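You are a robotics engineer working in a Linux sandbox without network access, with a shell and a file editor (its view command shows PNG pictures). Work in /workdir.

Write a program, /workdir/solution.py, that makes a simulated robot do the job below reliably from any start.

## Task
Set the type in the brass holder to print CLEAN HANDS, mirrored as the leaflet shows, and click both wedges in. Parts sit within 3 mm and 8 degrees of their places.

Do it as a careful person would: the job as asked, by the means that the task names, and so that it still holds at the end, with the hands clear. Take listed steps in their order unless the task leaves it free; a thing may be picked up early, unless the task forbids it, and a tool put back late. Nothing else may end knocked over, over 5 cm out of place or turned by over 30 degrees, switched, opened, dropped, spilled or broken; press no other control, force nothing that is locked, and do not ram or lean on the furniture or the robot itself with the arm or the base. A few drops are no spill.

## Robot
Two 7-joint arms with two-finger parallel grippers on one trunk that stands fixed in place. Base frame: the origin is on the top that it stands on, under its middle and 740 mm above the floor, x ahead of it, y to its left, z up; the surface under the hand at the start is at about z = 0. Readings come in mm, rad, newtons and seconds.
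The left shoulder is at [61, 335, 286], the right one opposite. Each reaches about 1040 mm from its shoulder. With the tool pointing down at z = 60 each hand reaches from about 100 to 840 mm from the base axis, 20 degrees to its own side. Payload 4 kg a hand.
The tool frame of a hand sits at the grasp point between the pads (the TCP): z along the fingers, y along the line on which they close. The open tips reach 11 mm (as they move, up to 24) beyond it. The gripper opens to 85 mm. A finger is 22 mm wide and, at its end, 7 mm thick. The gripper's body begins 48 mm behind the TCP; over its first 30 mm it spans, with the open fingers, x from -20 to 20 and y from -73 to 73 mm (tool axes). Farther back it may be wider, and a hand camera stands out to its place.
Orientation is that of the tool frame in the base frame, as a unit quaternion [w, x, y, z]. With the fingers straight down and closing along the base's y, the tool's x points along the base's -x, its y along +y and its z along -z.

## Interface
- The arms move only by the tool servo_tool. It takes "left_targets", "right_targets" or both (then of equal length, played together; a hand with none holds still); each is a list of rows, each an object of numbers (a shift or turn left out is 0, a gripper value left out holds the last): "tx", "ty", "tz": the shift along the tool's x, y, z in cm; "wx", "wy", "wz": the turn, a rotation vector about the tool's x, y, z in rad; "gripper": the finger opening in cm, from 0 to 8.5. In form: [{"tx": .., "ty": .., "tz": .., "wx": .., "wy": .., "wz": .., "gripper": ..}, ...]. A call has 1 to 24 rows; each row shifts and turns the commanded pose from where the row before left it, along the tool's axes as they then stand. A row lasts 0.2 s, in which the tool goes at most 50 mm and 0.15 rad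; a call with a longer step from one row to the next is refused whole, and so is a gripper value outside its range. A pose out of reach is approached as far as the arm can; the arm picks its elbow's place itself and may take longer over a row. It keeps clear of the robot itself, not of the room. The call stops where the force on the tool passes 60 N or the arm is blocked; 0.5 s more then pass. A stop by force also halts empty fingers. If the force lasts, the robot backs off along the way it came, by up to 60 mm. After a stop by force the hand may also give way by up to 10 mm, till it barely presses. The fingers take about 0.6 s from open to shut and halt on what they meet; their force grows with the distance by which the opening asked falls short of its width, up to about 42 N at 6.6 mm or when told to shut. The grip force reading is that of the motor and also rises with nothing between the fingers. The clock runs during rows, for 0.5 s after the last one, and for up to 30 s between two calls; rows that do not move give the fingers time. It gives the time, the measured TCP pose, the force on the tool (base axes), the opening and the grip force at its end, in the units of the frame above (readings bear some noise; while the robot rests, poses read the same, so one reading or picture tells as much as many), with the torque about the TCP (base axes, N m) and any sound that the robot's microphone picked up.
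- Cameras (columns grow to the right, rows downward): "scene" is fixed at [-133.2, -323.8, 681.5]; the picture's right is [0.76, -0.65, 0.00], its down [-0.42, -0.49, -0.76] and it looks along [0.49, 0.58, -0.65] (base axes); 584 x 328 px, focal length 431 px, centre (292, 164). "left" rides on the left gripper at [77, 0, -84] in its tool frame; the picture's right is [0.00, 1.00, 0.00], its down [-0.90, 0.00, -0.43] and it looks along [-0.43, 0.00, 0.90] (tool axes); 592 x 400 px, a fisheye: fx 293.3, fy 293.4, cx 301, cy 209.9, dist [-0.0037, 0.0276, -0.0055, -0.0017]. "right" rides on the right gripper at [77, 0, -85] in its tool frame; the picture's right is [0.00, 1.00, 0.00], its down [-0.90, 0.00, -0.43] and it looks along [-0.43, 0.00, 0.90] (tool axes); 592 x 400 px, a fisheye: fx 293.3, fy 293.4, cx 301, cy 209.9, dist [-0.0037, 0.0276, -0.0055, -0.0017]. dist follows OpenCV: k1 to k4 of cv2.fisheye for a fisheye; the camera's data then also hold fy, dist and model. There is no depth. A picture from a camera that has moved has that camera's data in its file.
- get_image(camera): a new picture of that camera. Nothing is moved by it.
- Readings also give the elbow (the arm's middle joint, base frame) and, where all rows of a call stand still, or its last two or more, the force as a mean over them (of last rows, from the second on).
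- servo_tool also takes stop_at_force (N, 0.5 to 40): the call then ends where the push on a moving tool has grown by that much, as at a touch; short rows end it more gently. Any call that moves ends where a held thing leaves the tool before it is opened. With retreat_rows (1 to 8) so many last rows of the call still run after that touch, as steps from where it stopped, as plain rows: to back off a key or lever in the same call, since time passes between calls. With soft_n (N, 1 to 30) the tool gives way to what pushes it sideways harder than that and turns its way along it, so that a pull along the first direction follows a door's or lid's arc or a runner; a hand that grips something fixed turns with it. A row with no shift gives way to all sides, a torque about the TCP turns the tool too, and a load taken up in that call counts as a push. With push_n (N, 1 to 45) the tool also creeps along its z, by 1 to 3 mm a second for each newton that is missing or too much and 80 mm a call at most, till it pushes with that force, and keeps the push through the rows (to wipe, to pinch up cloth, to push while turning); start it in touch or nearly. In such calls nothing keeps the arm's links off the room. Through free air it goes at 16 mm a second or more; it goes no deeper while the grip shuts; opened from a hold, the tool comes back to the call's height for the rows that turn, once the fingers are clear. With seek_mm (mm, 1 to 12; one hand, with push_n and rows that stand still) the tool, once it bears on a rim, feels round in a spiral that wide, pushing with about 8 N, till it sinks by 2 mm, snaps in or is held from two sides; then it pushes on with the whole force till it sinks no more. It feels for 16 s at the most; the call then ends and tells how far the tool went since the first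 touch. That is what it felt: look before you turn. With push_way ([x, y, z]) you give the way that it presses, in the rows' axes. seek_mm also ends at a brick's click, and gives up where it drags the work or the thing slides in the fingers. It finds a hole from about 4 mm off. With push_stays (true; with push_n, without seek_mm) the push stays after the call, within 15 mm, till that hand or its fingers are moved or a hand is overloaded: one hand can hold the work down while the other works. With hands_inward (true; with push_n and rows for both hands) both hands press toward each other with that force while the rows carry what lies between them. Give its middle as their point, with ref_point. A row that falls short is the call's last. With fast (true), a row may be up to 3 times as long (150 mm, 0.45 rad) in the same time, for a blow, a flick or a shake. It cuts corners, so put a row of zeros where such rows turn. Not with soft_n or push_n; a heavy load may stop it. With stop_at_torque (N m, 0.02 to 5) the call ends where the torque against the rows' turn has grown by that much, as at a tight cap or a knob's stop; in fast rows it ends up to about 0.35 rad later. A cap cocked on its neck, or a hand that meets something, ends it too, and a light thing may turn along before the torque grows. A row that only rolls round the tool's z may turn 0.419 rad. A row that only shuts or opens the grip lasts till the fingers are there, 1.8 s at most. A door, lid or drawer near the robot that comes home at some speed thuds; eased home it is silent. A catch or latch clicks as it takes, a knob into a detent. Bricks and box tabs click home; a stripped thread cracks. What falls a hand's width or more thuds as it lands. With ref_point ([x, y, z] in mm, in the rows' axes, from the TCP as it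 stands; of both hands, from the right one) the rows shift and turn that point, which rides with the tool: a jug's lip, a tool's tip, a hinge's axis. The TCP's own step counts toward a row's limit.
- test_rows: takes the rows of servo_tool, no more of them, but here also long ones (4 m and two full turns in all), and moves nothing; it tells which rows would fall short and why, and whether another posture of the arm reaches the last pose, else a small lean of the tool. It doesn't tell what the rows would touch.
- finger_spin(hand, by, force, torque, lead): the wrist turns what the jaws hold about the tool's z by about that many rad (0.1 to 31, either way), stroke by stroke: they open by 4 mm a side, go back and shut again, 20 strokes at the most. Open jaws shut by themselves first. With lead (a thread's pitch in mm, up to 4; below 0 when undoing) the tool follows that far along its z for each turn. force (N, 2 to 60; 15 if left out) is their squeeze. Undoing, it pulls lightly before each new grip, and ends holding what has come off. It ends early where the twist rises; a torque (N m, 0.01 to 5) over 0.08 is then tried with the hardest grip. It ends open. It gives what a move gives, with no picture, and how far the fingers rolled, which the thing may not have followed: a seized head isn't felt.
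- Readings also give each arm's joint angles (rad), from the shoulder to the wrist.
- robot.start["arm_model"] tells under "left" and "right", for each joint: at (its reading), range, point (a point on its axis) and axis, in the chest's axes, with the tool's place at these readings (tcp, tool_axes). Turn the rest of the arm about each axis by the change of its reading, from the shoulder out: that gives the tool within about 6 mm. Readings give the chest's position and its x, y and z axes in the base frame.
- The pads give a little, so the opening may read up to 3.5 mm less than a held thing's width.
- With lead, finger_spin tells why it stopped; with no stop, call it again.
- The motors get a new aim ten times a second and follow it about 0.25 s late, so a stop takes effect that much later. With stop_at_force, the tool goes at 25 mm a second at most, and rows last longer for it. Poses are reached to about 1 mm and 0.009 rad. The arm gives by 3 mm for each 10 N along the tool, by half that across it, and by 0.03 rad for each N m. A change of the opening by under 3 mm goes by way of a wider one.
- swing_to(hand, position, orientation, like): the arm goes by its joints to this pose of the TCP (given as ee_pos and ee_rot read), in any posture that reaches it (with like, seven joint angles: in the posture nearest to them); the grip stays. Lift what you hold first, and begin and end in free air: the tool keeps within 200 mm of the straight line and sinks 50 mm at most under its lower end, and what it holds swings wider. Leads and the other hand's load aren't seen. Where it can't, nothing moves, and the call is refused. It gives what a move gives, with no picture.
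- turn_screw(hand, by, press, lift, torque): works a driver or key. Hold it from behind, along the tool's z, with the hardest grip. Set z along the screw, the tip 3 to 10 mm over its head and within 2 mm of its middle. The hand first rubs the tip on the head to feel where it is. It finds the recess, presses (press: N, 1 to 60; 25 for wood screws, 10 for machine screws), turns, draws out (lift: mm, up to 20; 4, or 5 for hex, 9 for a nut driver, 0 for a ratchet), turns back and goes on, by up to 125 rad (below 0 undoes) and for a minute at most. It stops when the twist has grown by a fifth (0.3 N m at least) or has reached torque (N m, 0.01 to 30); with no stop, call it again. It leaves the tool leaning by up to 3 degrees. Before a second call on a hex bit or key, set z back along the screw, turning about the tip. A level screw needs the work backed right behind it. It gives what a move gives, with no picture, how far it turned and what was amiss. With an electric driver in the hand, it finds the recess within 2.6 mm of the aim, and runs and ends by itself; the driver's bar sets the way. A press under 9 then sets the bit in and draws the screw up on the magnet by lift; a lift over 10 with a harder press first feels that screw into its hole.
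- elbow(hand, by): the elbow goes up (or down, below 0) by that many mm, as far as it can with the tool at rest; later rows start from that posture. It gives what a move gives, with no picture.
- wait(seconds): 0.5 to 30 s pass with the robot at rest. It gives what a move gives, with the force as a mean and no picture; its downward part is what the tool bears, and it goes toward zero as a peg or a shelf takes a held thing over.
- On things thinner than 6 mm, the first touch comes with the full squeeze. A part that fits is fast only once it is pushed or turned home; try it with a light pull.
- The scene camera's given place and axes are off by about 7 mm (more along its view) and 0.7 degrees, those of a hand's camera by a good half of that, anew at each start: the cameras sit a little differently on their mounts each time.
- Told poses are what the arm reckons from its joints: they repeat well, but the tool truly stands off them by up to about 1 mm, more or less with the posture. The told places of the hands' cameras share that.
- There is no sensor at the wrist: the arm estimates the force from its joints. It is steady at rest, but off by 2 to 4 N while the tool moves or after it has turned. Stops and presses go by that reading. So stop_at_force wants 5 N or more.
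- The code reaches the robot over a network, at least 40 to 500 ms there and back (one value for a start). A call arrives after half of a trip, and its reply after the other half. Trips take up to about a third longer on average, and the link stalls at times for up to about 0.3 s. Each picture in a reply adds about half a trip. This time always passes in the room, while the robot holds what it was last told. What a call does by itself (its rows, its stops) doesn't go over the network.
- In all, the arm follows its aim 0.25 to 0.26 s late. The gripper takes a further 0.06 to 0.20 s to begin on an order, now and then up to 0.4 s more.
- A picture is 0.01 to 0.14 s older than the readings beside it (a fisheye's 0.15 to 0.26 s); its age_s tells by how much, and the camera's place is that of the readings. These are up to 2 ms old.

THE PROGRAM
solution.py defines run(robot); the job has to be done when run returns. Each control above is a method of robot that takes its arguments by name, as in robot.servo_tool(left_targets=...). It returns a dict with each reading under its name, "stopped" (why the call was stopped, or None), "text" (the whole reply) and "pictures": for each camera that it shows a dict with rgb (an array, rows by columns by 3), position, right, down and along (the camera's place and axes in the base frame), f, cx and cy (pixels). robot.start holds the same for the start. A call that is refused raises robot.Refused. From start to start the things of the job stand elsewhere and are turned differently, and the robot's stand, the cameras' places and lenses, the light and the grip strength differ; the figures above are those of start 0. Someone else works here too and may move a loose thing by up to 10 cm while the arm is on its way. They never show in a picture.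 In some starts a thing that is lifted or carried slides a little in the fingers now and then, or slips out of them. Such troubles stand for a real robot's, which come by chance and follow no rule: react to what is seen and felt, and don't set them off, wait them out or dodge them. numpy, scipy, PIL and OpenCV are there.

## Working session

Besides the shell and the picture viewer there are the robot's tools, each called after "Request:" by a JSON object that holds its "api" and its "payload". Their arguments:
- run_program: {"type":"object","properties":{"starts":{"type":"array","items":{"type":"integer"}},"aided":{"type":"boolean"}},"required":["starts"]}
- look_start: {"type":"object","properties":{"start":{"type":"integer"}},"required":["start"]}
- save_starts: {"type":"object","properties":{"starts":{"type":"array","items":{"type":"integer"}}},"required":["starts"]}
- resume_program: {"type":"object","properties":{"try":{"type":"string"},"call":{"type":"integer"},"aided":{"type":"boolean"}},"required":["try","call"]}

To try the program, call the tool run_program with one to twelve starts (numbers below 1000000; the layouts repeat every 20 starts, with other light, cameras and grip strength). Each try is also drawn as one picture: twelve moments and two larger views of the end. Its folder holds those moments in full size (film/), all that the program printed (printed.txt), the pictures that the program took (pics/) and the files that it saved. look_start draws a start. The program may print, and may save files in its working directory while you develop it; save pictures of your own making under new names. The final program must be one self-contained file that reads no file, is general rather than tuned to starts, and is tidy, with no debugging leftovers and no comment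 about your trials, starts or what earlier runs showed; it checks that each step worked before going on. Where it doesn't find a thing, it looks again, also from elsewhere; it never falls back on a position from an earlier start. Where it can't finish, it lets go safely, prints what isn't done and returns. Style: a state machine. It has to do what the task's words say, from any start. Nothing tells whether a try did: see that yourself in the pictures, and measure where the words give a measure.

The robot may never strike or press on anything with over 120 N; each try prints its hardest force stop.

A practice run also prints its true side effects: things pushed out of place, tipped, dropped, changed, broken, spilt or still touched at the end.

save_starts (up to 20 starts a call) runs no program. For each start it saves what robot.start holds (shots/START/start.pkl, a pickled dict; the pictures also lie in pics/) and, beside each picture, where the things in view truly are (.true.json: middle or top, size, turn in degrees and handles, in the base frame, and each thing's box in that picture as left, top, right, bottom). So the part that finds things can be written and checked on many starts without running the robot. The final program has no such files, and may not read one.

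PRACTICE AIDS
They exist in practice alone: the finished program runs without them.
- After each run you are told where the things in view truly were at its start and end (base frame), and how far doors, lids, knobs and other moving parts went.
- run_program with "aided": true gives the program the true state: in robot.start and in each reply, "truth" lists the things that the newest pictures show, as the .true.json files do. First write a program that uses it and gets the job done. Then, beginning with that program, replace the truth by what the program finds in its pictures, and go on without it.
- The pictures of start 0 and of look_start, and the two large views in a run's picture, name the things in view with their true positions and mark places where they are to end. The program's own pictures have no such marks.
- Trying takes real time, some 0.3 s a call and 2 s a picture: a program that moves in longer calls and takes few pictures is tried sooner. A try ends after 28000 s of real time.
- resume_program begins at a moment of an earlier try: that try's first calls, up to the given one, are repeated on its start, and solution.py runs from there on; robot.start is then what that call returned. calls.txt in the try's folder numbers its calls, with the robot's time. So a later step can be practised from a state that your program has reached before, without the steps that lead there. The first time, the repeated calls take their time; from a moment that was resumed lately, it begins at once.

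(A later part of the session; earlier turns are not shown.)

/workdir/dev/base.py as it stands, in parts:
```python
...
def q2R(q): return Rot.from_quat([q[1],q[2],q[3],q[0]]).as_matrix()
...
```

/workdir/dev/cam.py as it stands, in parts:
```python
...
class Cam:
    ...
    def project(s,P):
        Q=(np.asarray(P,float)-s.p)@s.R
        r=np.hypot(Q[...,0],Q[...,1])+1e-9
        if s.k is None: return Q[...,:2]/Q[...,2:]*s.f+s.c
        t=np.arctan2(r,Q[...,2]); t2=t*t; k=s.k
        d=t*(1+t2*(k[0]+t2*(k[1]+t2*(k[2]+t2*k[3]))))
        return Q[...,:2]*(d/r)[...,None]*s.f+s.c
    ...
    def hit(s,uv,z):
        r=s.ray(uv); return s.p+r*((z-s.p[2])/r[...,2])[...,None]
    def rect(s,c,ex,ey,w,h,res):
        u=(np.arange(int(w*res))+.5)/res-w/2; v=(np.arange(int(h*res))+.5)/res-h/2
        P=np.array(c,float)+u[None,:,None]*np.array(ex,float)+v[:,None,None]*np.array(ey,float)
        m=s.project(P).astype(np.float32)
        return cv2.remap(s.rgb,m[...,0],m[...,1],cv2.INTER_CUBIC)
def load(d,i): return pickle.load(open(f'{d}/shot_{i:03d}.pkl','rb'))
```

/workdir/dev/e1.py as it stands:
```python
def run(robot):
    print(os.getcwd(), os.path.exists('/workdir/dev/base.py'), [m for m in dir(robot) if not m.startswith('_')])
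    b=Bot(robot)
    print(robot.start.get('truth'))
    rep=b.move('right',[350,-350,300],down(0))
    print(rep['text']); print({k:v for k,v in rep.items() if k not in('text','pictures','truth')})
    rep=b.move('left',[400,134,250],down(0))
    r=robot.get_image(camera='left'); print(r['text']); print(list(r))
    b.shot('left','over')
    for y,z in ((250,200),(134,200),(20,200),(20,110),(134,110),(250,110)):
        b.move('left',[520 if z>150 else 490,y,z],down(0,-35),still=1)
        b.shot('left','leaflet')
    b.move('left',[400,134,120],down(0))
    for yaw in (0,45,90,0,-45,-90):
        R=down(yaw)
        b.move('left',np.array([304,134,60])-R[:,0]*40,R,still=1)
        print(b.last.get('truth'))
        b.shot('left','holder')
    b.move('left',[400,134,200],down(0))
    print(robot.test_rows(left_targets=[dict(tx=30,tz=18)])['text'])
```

View /tmp/a.png

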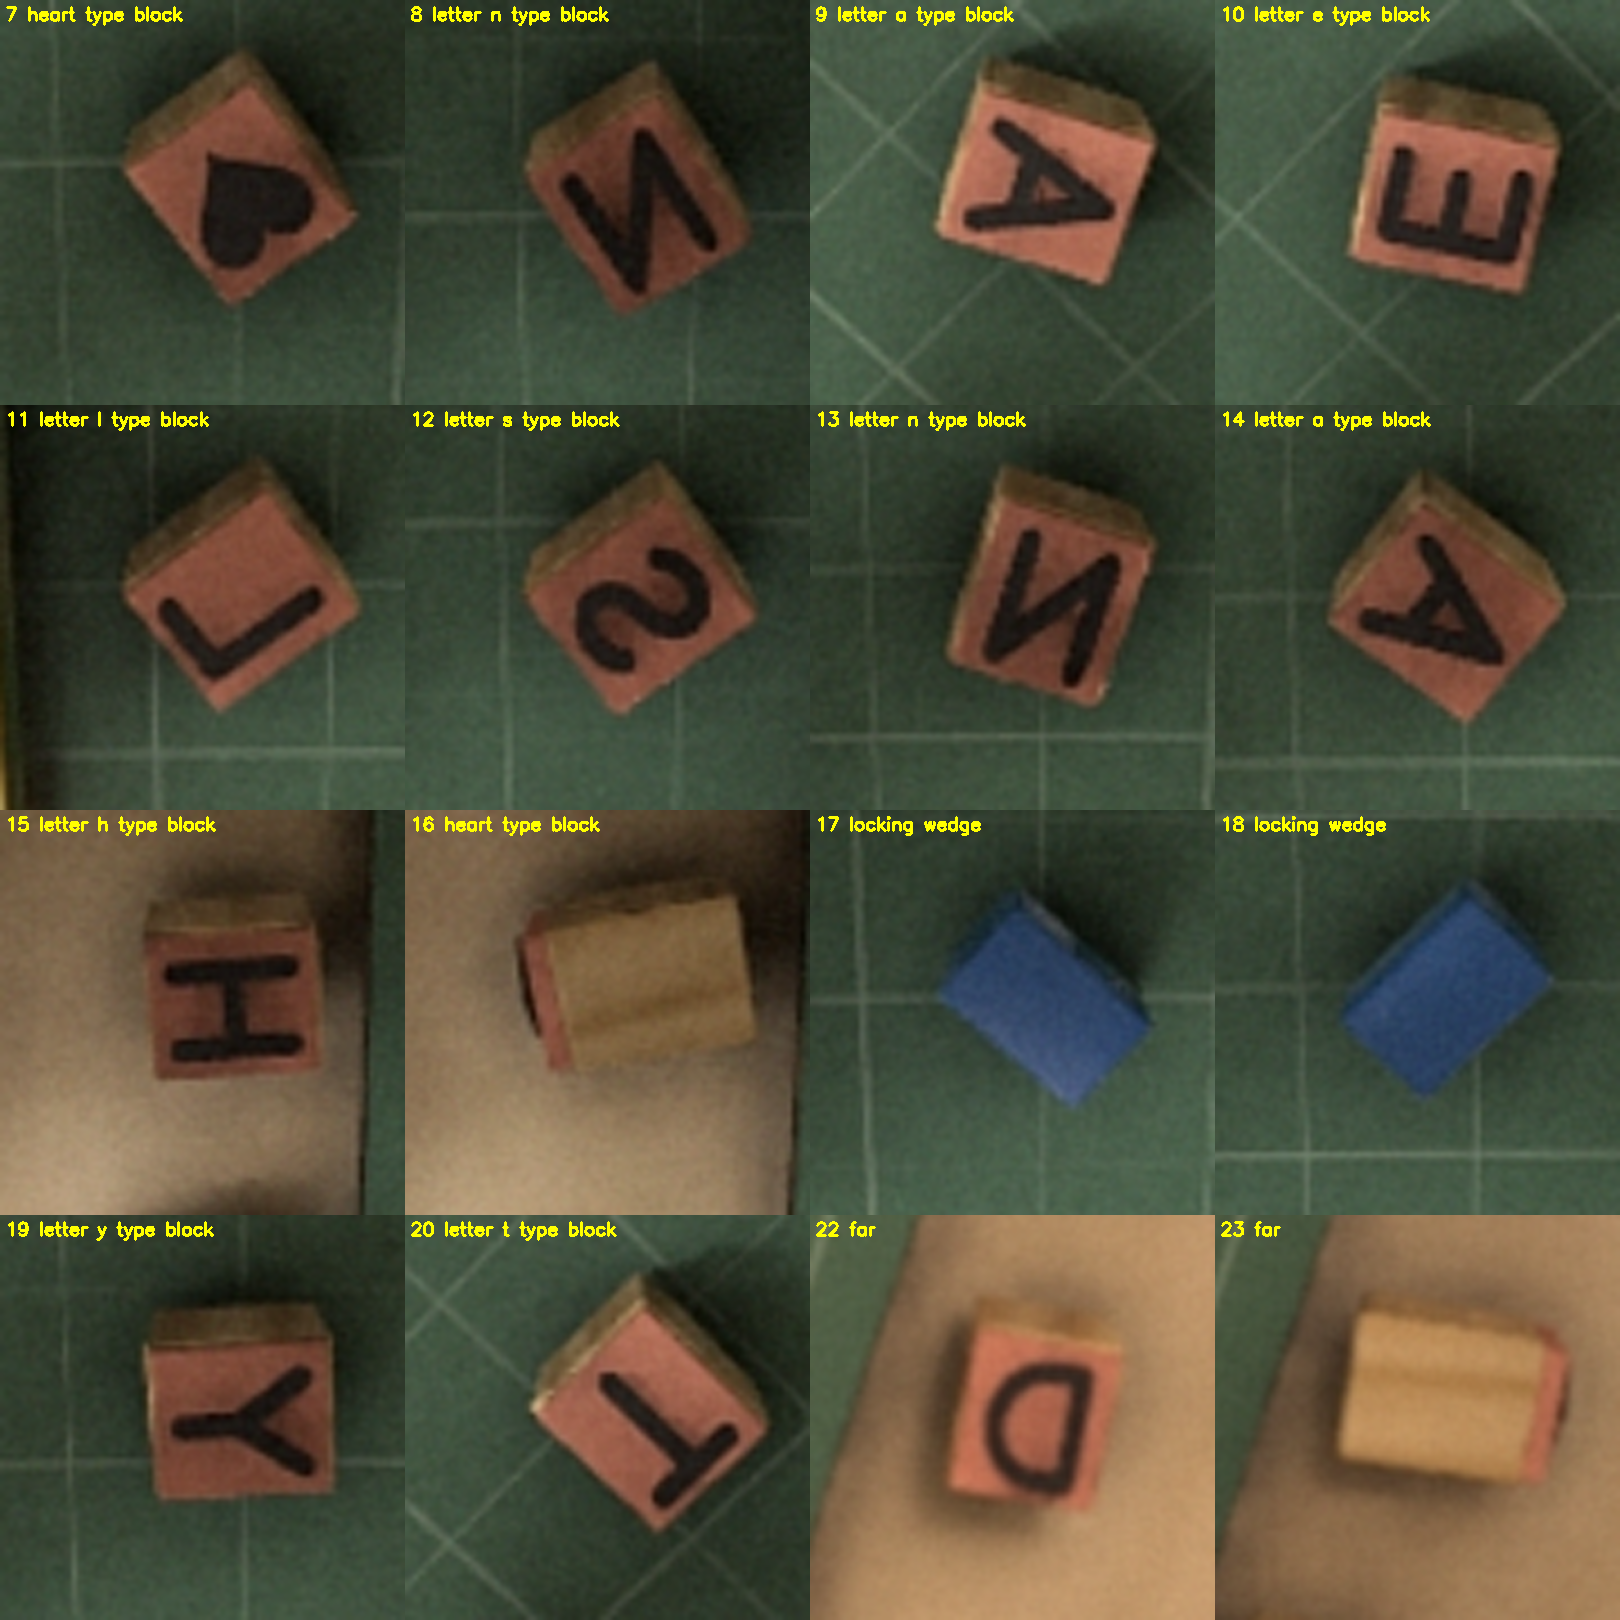

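```bash
cd /workdir; cat > dev/calib0.py <<'EOF'
import sys; sys.path.insert(0,'/workdir/dev')
from cam import *
from scipy.optimize import least_squares
from scipy.ndimage import map_coordinates, gaussian_filter1d
def Rz(a): return Rot.from_euler('z',a).as_matrix()
def edges():
    P=[];N=[]
    for s in (-1,1):
        for u in np.linspace(-62,62,32): P.append([u,39*s,0]);N.append([0,s,0])
        for v in np.linspace(-35,35,18): P.append([66*s,v,0]);N.append([s,0,0])
    return np.array(P,float),np.array(N,float)
EP,EN=edges()
def world(h,P): return P@Rz(h[3]).T+h[:3]
def measure(c,h,reach):
    t=np.arange(-reach,reach+.01,0.1)
    P=world(h,EP[:,None]+t[None,:,None]*EN[:,None]); uv=c.project(P)
    red=c.rgb[...,0].astype(float)
    v=map_coordinates(red,[uv[...,1],uv[...,0]],order=3,mode='nearest')
    g=-gaussian_filter1d(v,4,axis=1,order=1); k=g.argmax(1); i=np.arange(len(k))
    m=uv[i,k]; ok=(g[i,k]>1)&(k>2)&(k<len(t)-3)&(m[:,0]>3)&(m[:,0]<588)&(m[:,1]>3)&(m[:,1]<396)
    return m[ok],np.flatnonzero(ok)
def resid(c,h,m,idx):
    Q=(c.hit(m,h[2])-h[:3])@Rz(h[3]); return ((Q-EP[idx])*EN[idx]).sum(1)
def calibrate(pics,h0):
    x=np.r_[np.zeros(6),h0[0],h0[1],h0[3]]
    H=lambda x:np.array([x[6],x[7],22,x[8]])
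    for reach in (8,4,2,1.5):
        M=[measure(Cam(p,x[:6]),H(x),reach) for p in pics]
        f=lambda x:np.concatenate([resid(Cam(p,x[:6]),H(x),*m) for p,m in zip(pics,M)])
        r=least_squares(f,x,loss='cauchy',f_scale=reach/5,x_scale=[1,1,1,.01,.01,.01,1,1,.01]); x=r.x
    return x,M,H(x)
if __name__=='__main__':
  for d,ids in (('runs/004_start0',range(7)),('runs/003_start0',range(7,13)),('runs/004_start0',[0,2,4])):
    pics=[load(d,i)['pic'] for i in ids]
    x,M,h=calibrate(pics,np.array([304,134,22,-np.pi/2]))
    print(np.round(x[:3],2),np.round(np.degrees(x[3:6]),3),x[6:8].round(2),np.degrees(x[8]).round(3))
    for p,m in zip(pics,M):
        c=Cam(p,x[:6]); r=least_squares(lambda h:resid(c,h,*m),h,loss='cauchy',f_scale=.2)
        print('   ',len(m[1]),np.round(r.x[:3]-h[:3],2),np.degrees(r.x[3]-h[3]).round(2),'med',np.median(abs(r.fun)).round(3))
    if len(pics)==7:
        ims=[]
        for p,m in zip(pics,M):
            c=Cam(p,x[:6]); hh=least_squares(lambda h:resid(c,h,*m),h,loss='cauchy',f_scale=.2).x
            R=Rz(hh[3]); ims.append(c.rect(hh[:3],R[:,0],-R[:,1],140,84,12).astype(float))
        np.save('/tmp/corr.npy',x[:6])
        im=np.mean(ims,0).astype(np.uint8); cv2.imwrite('/tmp/a.png',im[:,:,::-1]); np.save('/tmp/hold.npy',np.array(ims,dtype=np.uint8))
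EOF
python3 dev/calib0.py
```

```text
[-5.7   2.96 -3.55] [-0.032  1.465 -2.41 ] [304.07 135.18] -87.055
    100 [ 0.05 -0.04  0.13] -0.01 med 0.083
    100 [-0.    0.07  0.13] -0.04 med 0.065
    100 [-0.2   0.05 -0.07] 0.01 med 0.065
    100 [-0.1  -0.01 -0.31] 0.09 med 0.077
    100 [ 0.1  -0.31  0.11] 0.02 med 0.109
    100 [-0.02  0.03 -0.2 ] 0.01 med 0.089
    100 [0.02 0.28 0.26] -0.04 med 0.07
[-5.81  3.1  -3.25] [-0.009  2.081 -4.301] [304.03 135.24] -84.972
    100 [ 0.1  -0.04 -0.1 ] 0.01 med 0.072
    98 [-0.08 -0.17  0.12] -0.01 med 0.098
    98 [-0.07 -0.01  0.39] -0.06 med 0.075
    100 [ 0.09  0.04 -0.06] 0.05 med 0.063
    98 [ 0.03  0.03 -0.11] 0.03 med 0.053
    100 [-0.05  0.05 -0.17] -0.04 med 0.067
[-36.81  67.83  26.88] [   0.642   51.602 -108.941] [302.99 135.16] 30.703
    100 [-0.01 -0.01  0.15] -0.02 med 0.094
    100 [ 0.03 -0.06 -0.19] 0.02 med 0.133
    100 [0.03 0.01 0.01] -0.01 med 0.094
```

View /tmp/a.png

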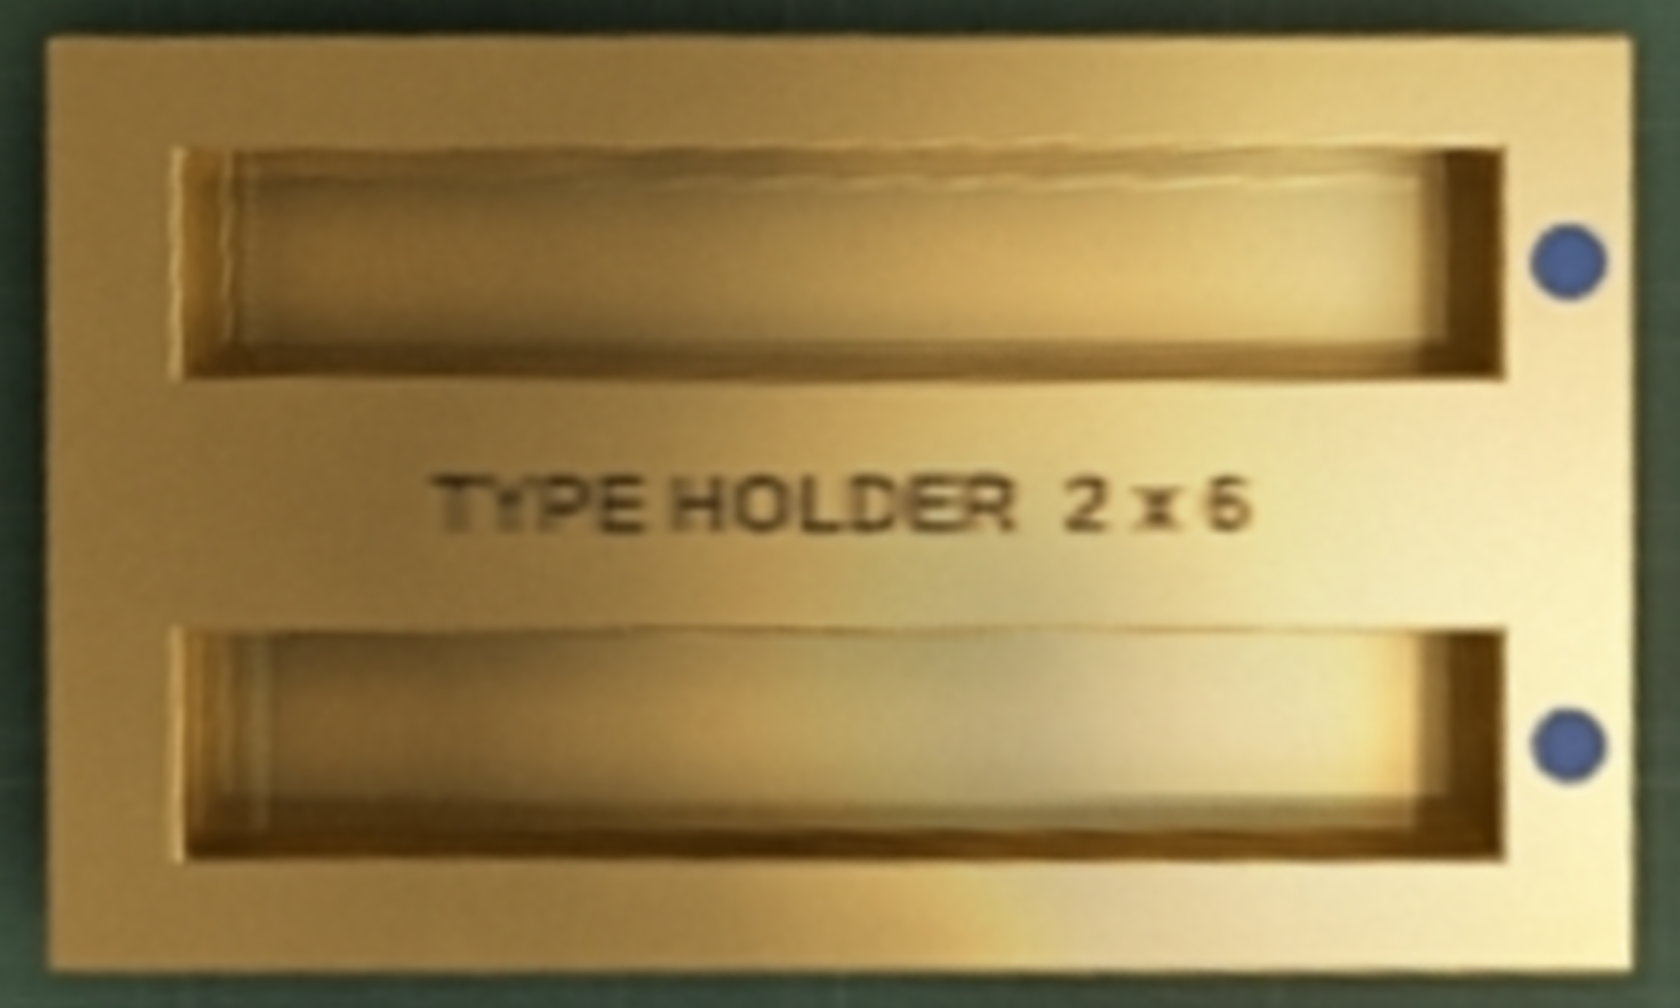

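```bash
cd /workdir; cat > /tmp/t.py <<'EOF'
import sys; sys.path.insert(0,'/workdir/dev')
from calib0 import *
pics=[load('runs/004_start0',i)['pic'] for i in list(range(7))+[11,12,20]]+[load('runs/003_start0',0)['pic']]
x,M,h=calibrate(pics,np.array([304,134,22,-np.pi/2]))
print(np.round(x[:3],2),np.round(np.degrees(x[3:6]),3),x[6:8].round(2),np.degrees(x[8]).round(3))
for p,m in zip(pics,M):
    c=Cam(p,x[:6]); r=least_squares(lambda h:resid(c,h,*m),h,loss='cauchy',f_scale=.2)
    print('   ',len(m[1]),np.round(r.x[:3]-h[:3],2),np.degrees(r.x[3]-h[3]).round(2),'med',np.median(abs(r.fun)).round(3))
np.save('/tmp/corr.npy',x[:6])
truth=load('runs/004_start0',0)['truth']
import json
tr=json.load(open('shots/0/pics/000_scene.true.json'))['things']
ims=[]
for i in list(range(7,16))+[19,20,22]:
    s=load('runs/004_start0',i); c=Cam(s['pic'],x[:6] if i<21 else np.zeros(6))
    cen=c.p+q2R(s[s['cam']+'_ee_rot'])@np.array([-32,0,0])
    t=min(tr,key=lambda t:np.hypot(*(np.array(t['centre'][:2])-cen[:2])))
    R=Rz(np.radians(t['yaw'])); p=np.array(t['centre'])+[0,0,12]
    im=c.rect(p,R[:,0],-R[:,1],24,24,18)[:,:,::-1].copy()
    for k in range(-8,9,2):
        for j in range(-8,9,2): cv2.circle(im,(216+k*18,216+j*18),1,(255,255,0),-1)
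    cv2.rectangle(im,(216-8*18,216-9*18),(216+8*18,216+9*18),(255,255,255),1)
    cv2.putText(im,f"{i} {t['name']}",(5,20),0,0.6,(0,255,255),2); ims.append(im)
cv2.imwrite('/tmp/a.png',np.vstack([np.hstack(ims[k:k+4]) for k in range(0,12,4)]))
s=load('runs/003_start0',4)['pic']['rgb']; s6=load('runs/003_start0',6)['pic']['rgb']; s7=load('runs/003_start0',12)['pic']['rgb']
f=lambda a:cv2.resize(a[::-1,::-1,::-1],(480,480),interpolation=cv2.INTER_CUBIC)
cv2.imwrite('/tmp/b.png',np.clip(1.5*np.hstack([f(s[100:170,228:298]),f(s6[42:112,165:235]),f(s[5:75,50:120]),f(s7[30:100,522:592])]).astype(float),0,255).astype(np.uint8))
EOF
python3 /tmp/t.py
```

```text
[-2.87  2.91 -3.55] [0.029 0.044 0.212] [304.11 135.18] -90.0
    100 [ 0.03 -0.04  0.02] -0.04 med 0.073
    100 [-0.02  0.13 -0.  ] -0.04 med 0.059
    100 [-0.24  0.06 -0.18] 0.03 med 0.064
    100 [-0.15  0.03 -0.39] 0.08 med 0.08
    100 [ 0.04 -0.34 -0.03] -0.01 med 0.109
    100 [-0.06  0.06 -0.32] 0.03 med 0.09
    100 [0.03 0.25 0.13] -0.06 med 0.062
    93 [-0.33  0.05 -0.46] -0.03 med 0.079
    90 [ 0.27 -0.19  0.51] 0.05 med 0.072
    75 [-0.25 -1.19 -0.64] 0.07 med 0.056
    100 [-0.11  0.07 -1.41] 0.11 med 0.135
```

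View /tmp/a.png

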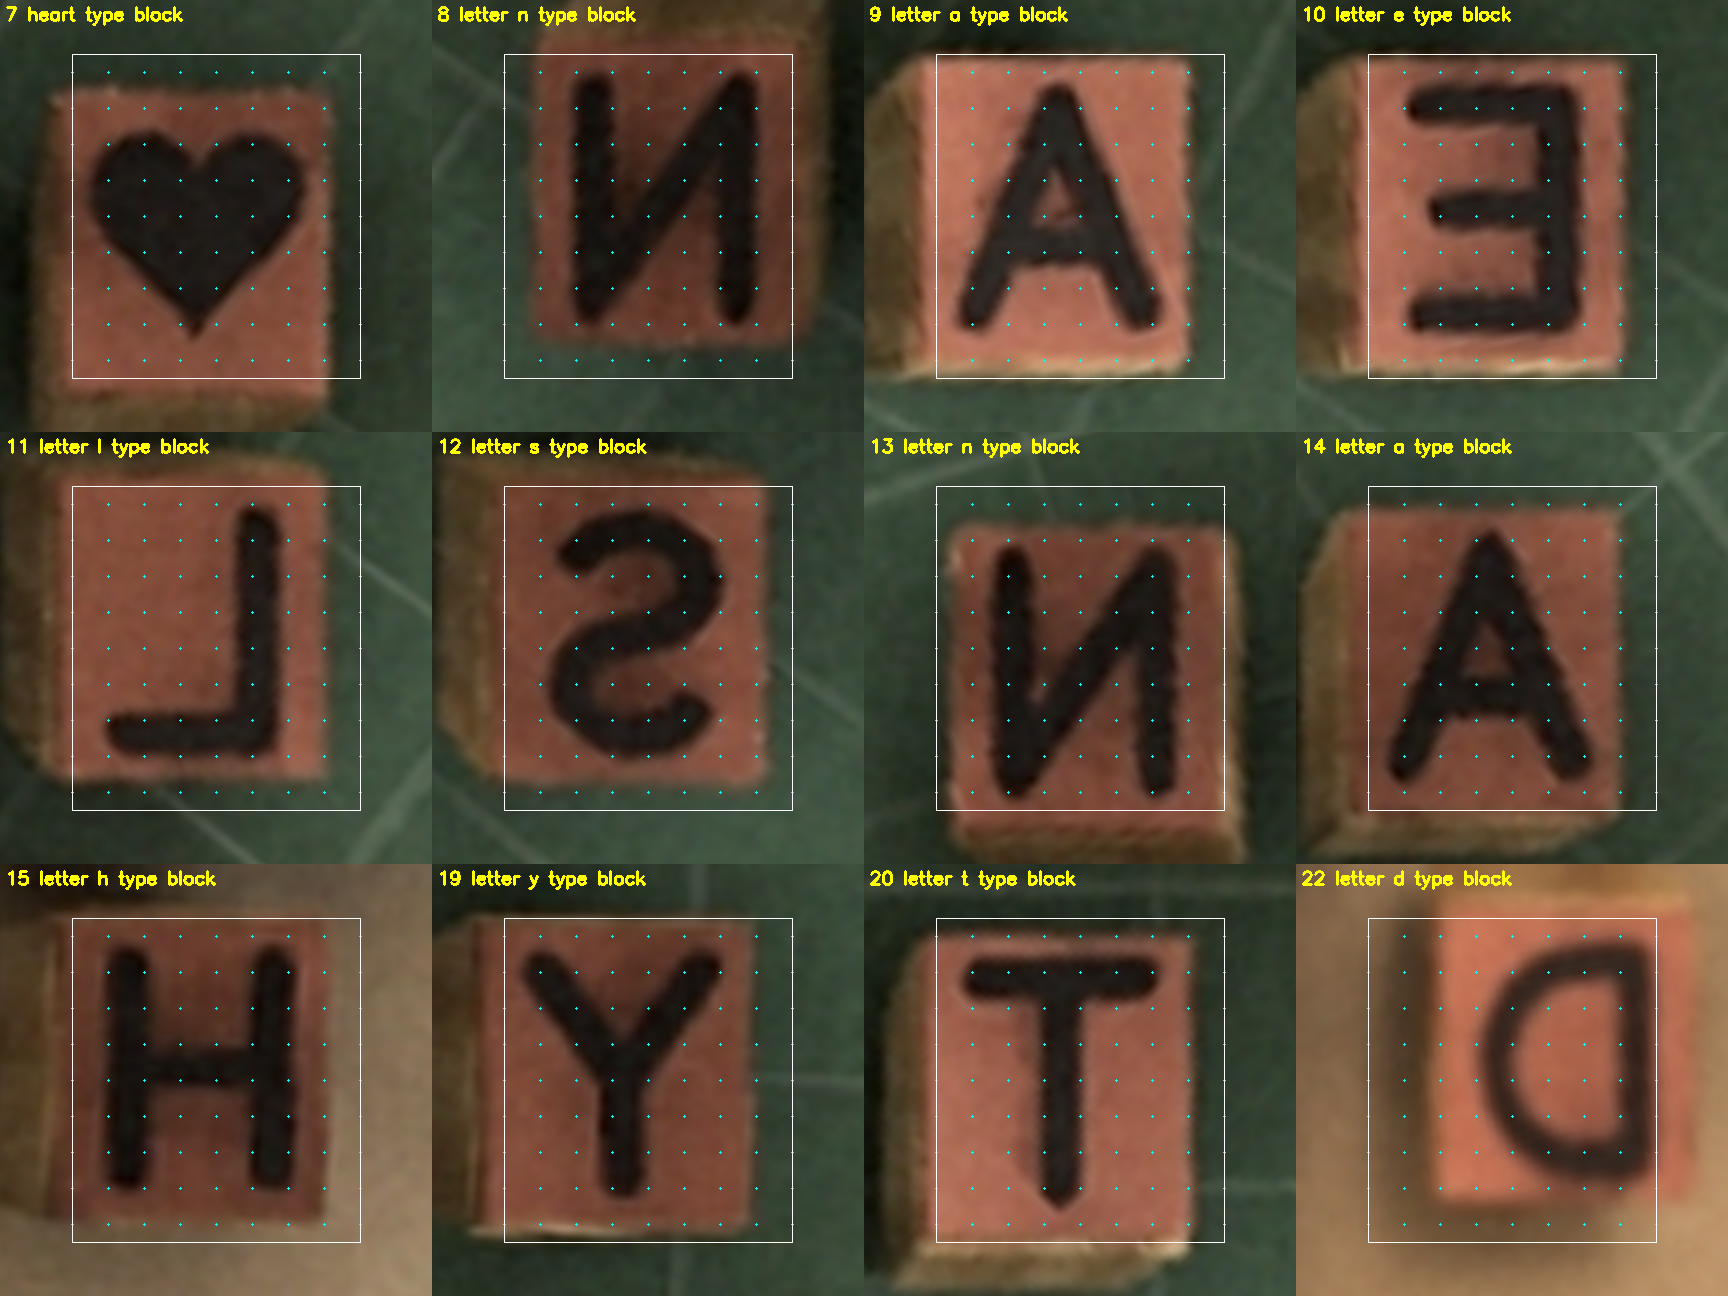

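View /tmp/b.png

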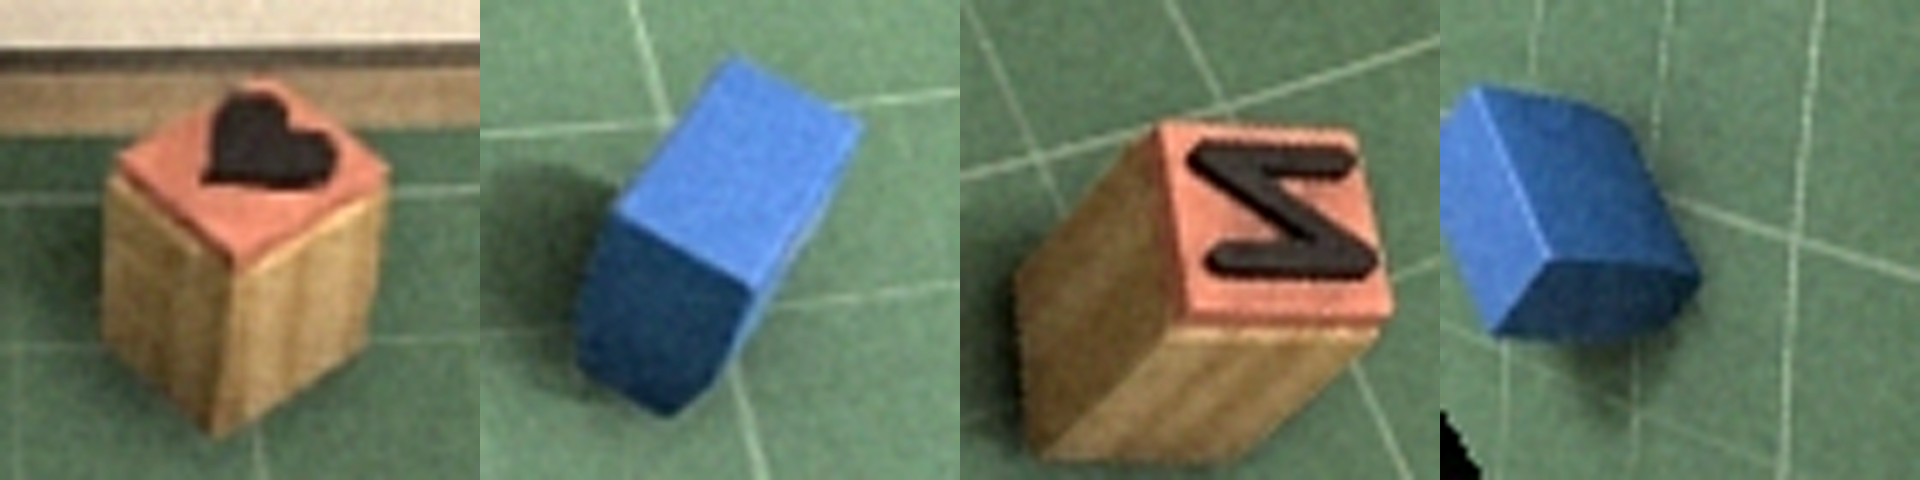

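```bash
cd /workdir; cat > /tmp/t.py <<'EOF'
import sys; sys.path.insert(0,'/workdir/dev')
from cam import *
import json
lc=lambda p:np.array([np.log(p[0]/p[1]),np.log(p[2]/p[1])])
ims=[]
for s in range(20):
    st=pickle.load(open(f'shots/{s}/start.pkl','rb'))
    th={}
    for c in ['scene','right','left']:
        for t in json.load(open(f'shots/{s}/pics/000_{c}.true.json'))['things']: th[t['name'],tuple(t['centre'])]=t
    y=[t for t in th.values() if t['name'].startswith('letter y')]; tt=[t for t in th.values() if t['name'].startswith('letter t')]
    mc=np.array(y[0]['centre'][:2])+[-39,130] if y else np.array(tt[0]['centre'][:2])+[18,-130]
    for cn in ('left','right'):
        c=Cam(st['pictures'][cn]); im=c.rgb.astype(float)
        def samp(P):
            uv=c.project(P).round().astype(int); ok=(uv[:,0]>40)&(uv[:,0]<550)&(uv[:,1]>2)&(uv[:,1]<245)
            return im[uv[ok,1],uv[ok,0]]
        g=np.random.rand(3000,3)
        mat=np.median(samp(np.c_[mc+(g[:,:2]-.5)*[320,780],6+0*g[:,0]]),0)
        tb=samp(np.c_[mc+(g[:,:2]-.5)*[320,60]+[0,440]*np.sign(g[:,2:]-.5),0*g[:,0]]); 
        br=samp(np.c_[mc+[-55,0]+(g[:,:2]-.5)*[60,110],22+0*g[:,0]])
        pk=[];bl=[]
        for t in json.load(open(f'shots/{s}/pics/000_{cn}.true.json'))['things']:
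            l,tp,r,b=t['box']
            if r-l>40 or b>245 or r-l<10: continue
            px=im[max(tp,0):b,max(l,0):r].reshape(-1,3)
            if len(px)<100: continue
            if 'block' in t['name']: pk.append(px[np.argsort(px[:,1]-px[:,0])[:15]].mean(0))
            else: bl.append(px[np.argsort(px[:,1]-px[:,2])[:30]].mean(0))
        f=lambda a:(f"{int(np.median(a,0)[1]):3d} "+'%5.2f %5.2f'%tuple(lc(np.median(a,0))-lc(mat))) if len(a) else ' '*15
        print(f"{s:2d}{cn[0]} mat {int(mat[1]):3d} %5.2f %5.2f"%tuple(lc(mat)),'| pink',f(pk),'| table',f(tb),'| brass',f(br),'| blue',f(bl))
        if cn=='left': ims.append(c.rgb[:260,:,::-1])
cv2.imwrite('/tmp/a.png',cv2.resize(np.vstack([np.hstack(ims[k:k+4]) for k in range(0,20,4)]),None,fx=.75,fy=.75,interpolation=cv2.INTER_AREA))
EOF
python3 /tmp/t.py
```

```text
 0l mat 100 -0.25 -0.25 | pink 122  0.64  0.05 | table 156  0.42 -0.07 | brass 217  0.41 -0.27 | blue  95 -0.08  0.61
 0r mat  83 -0.16 -0.34 | pink  96  0.66  0.07 | table 173  0.43 -0.01 | brass  74  0.51 -0.44 | blue  79 -0.08  0.65
 1l mat  75 -0.26 -0.17 | pink  92  0.67  0.03 | table 118  0.44 -0.05 | brass 219  0.41 -0.24 | blue  56 -0.14  0.66
 1r mat  68 -0.31 -0.16 | pink  78  0.72  0.03 | table 144  0.41 -0.01 | brass  72  0.50 -0.40 | blue  47 -0.24  0.69
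 2l mat  90 -0.30 -0.21 | pink 109  0.69  0.04 | table 137  0.41 -0.06 | brass 254  0.30 -0.00 | blue  64  0.06  0.55
 2r mat  89 -0.30 -0.20 | pink 103  0.68  0.03 | table 186  0.40  0.00 | brass  95  0.51 -0.40 | blue  72 -0.12  0.45
 3l mat  68 -0.27 -0.27 | pink  77  0.71  0.04 | table 103  0.43 -0.04 | brass 124  0.45 -0.30 | blue  63 -0.23  0.72
 3r mat  60 -0.18 -0.36 | pink  73  0.67  0.05 | table 142  0.38  0.05 | brass  68  0.51 -0.43 | blue  34 -0.46  0.77Traceback (most recent call last):
  File "/tmp/t.py", line 24, in <module>
    l,tp,r,b=t['box']
             ~^^^^^^^
KeyError: 'box'
```

View /tmp/a.png

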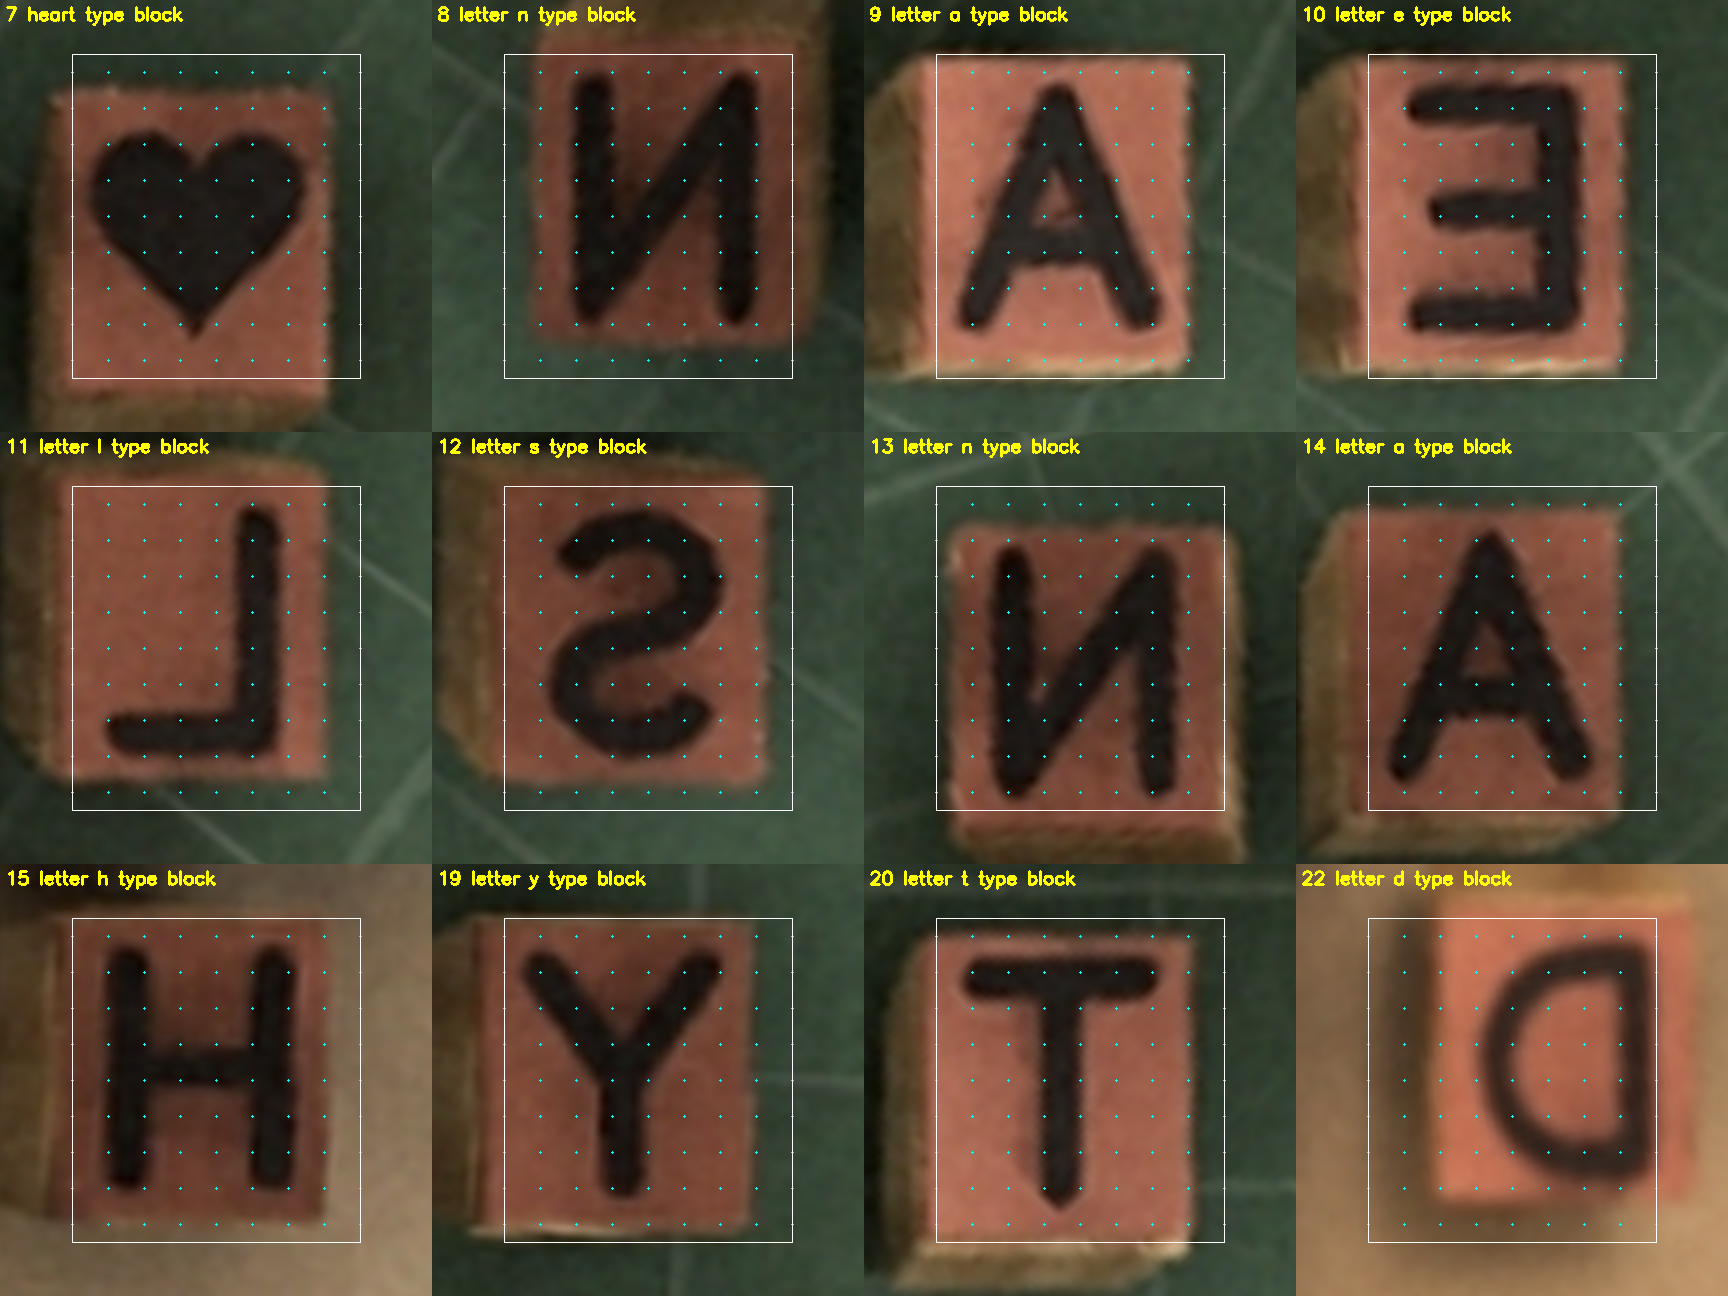

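```bash
cd /workdir; sed -i "s/l,tp,r,b=t\['box'\]/l,tp,r,b=t.get('box',[0,0,0,0])/" /tmp/t.py; python3 /tmp/t.py | tail -32
```

```text
 4l mat  62 -0.30 -0.22 | pink  71  0.68  0.06 | table 104  0.45 -0.06 | brass 153  0.46 -0.25 | blue  68 -0.01  0.59
 4r mat  69 -0.30 -0.23 | pink  76  0.75  0.03 | table 154  0.40  0.02 | brass  76  0.48 -0.37 | blue  62 -0.21  0.70
 5l mat  70 -0.34 -0.11 | pink  85  0.73  0.03 | table  98  0.45 -0.06 | brass 148  0.46 -0.31 | blue  81 -0.01  0.57
 5r mat  79 -0.42 -0.09 | pink  90  0.72  0.02 | table 146  0.43 -0.04 | brass  87  0.52 -0.40 | blue  73 -0.22  0.71
 6l mat  77 -0.32 -0.22 | pink  91  0.69  0.05 | table 117  0.43 -0.06 | brass 192  0.44 -0.26 | blue  76 -0.15  0.65
 6r mat  75 -0.27 -0.22 | pink  85  0.67  0.05 | table 168  0.35  0.01 | brass  76  0.47 -0.39 | blue  69 -0.28  0.71
 7l mat  62 -0.20 -0.30 | pink  77  0.68  0.07 | table 136  0.43 -0.05 | brass  95  0.45 -0.31 | blue  47  0.24  0.54
 7r mat  64 -0.25 -0.29 | pink  73  0.67  0.06 | table 135  0.42 -0.01 | brass  59  0.50 -0.42 | blue  62 -0.26  0.73
 8l mat  49 -0.28 -0.25 | pink  59  0.72  0.03 | table  72  0.46 -0.07 | brass 123  0.45 -0.31 | blue  55 -0.04  0.64
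 8r mat  69 -0.25 -0.28 | pink  81  0.68  0.07 | table 149  0.39  0.01 | brass  71  0.53 -0.45 | blue  65 -0.23  0.73
 9l mat  74 -0.32 -0.19 | pink  83  0.66  0.03 | table 116  0.44 -0.05 | brass 175  0.44 -0.27 | blue  68 -0.22  0.70
 9r mat  81 -0.20 -0.27 | pink  95  0.68  0.05 | table 172  0.38  0.03 | brass  79  0.48 -0.44 | blue  71 -0.23  0.70
10l mat  64 -0.27 -0.23 | pink  74  0.71  0.01 | table  99  0.45 -0.05 | brass 175  0.45 -0.27 | blue  47  0.07  0.52
10r mat  58 -0.25 -0.23 | pink  69  0.71  0.03 | table 131  0.41 -0.02 | brass  59  0.51 -0.44 | blue  47 -0.12  0.44
11l mat  66 -0.24 -0.26 | pink  78  0.72  0.05 | table 102  0.45 -0.05 | brass 154  0.39 -0.21 | blue  51  0.06  0.52
11r mat  70 -0.28 -0.21 | pink  78  0.68  0.02 | table 152  0.39 -0.01 | brass  72  0.50 -0.46 | blue  68 -0.22  0.69
12l mat  70 -0.24 -0.30 | pink  85  0.69  0.08 | table 105  0.45 -0.04 | brass 228  0.35 -0.17 | blue  46 -0.01  0.60
12r mat  66 -0.32 -0.22 | pink  71  0.74  0.02 | table 129  0.41 -0.02 | brass                 | blue  30 -0.20  0.68
13l mat  89 -0.31 -0.20 | pink 103  0.67  0.04 | table 141  0.43 -0.05 | brass 214  0.42 -0.23 | blue  85 -0.09  0.62
13r mat  74 -0.28 -0.23 | pink  90  0.69  0.05 | table 159  0.41  0.02 | brass  68  0.51 -0.44 | blue  62 -0.27  0.73
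14l mat  71 -0.22 -0.31 | pink  93  0.70  0.03 | table  92  0.45 -0.05 | brass 200  0.32 -0.08 | blue  71 -0.04  0.53
14r mat  71 -0.24 -0.27 | pink 110  0.45 -0.03 | table 120  0.35  0.06 | brass  74  0.44 -0.34 | blue   0  0.82  1.22
15l mat  64 -0.29 -0.23 | pink  79  0.69  0.06 | table 100  0.45 -0.05 | brass 201  0.32 -0.02 | blue  67 -0.09  0.69
15r mat  91 -0.33 -0.19 | pink 106  0.69  0.03 | table 190  0.40  0.01 | brass  98  0.50 -0.41 | blue  85 -0.24  0.70
16l mat  93 -0.30 -0.20 | pink 112  0.67  0.04 | table 137  0.42 -0.06 | brass 254  0.30 -0.12 | blue  60  0.01  0.53
16r mat  96 -0.30 -0.21 | pink 109  0.69  0.03 | table 198  0.38  0.02 | brass 109  0.48 -0.36 | blue  43 -0.25  0.72
17l mat  76 -0.27 -0.22 | pink  93  0.69  0.03 | table 114  0.44 -0.05 | brass 210  0.42 -0.24 | blue  78 -0.15  0.67
17r mat  73 -0.30 -0.21 | pink  90  0.69  0.05 | table 159  0.40  0.01 | brass  72  0.52 -0.43 | blue  72 -0.18  0.69
18l mat  70 -0.28 -0.21 | pink  86  0.75  0.02 | table 104  0.45 -0.07 | brass 188  0.44 -0.29 | blue  84 -0.05  0.61
18r mat  66 -0.20 -0.30 | pink  76  0.68  0.07 | table 143  0.38  0.03 | brass  63  0.49 -0.44 | blue  81 -0.03  0.63
19l mat  77 -0.30 -0.20 | pink  92  0.72  0.04 | table 116  0.44 -0.05 | brass 192  0.43 -0.25 | blue  95  0.02  0.58
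19r mat  71 -0.26 -0.22 | pink  86  0.69  0.04 | table 159  0.38  0.01 | brass  80  0.50 -0.47 | blue  77 -0.12  0.67
```

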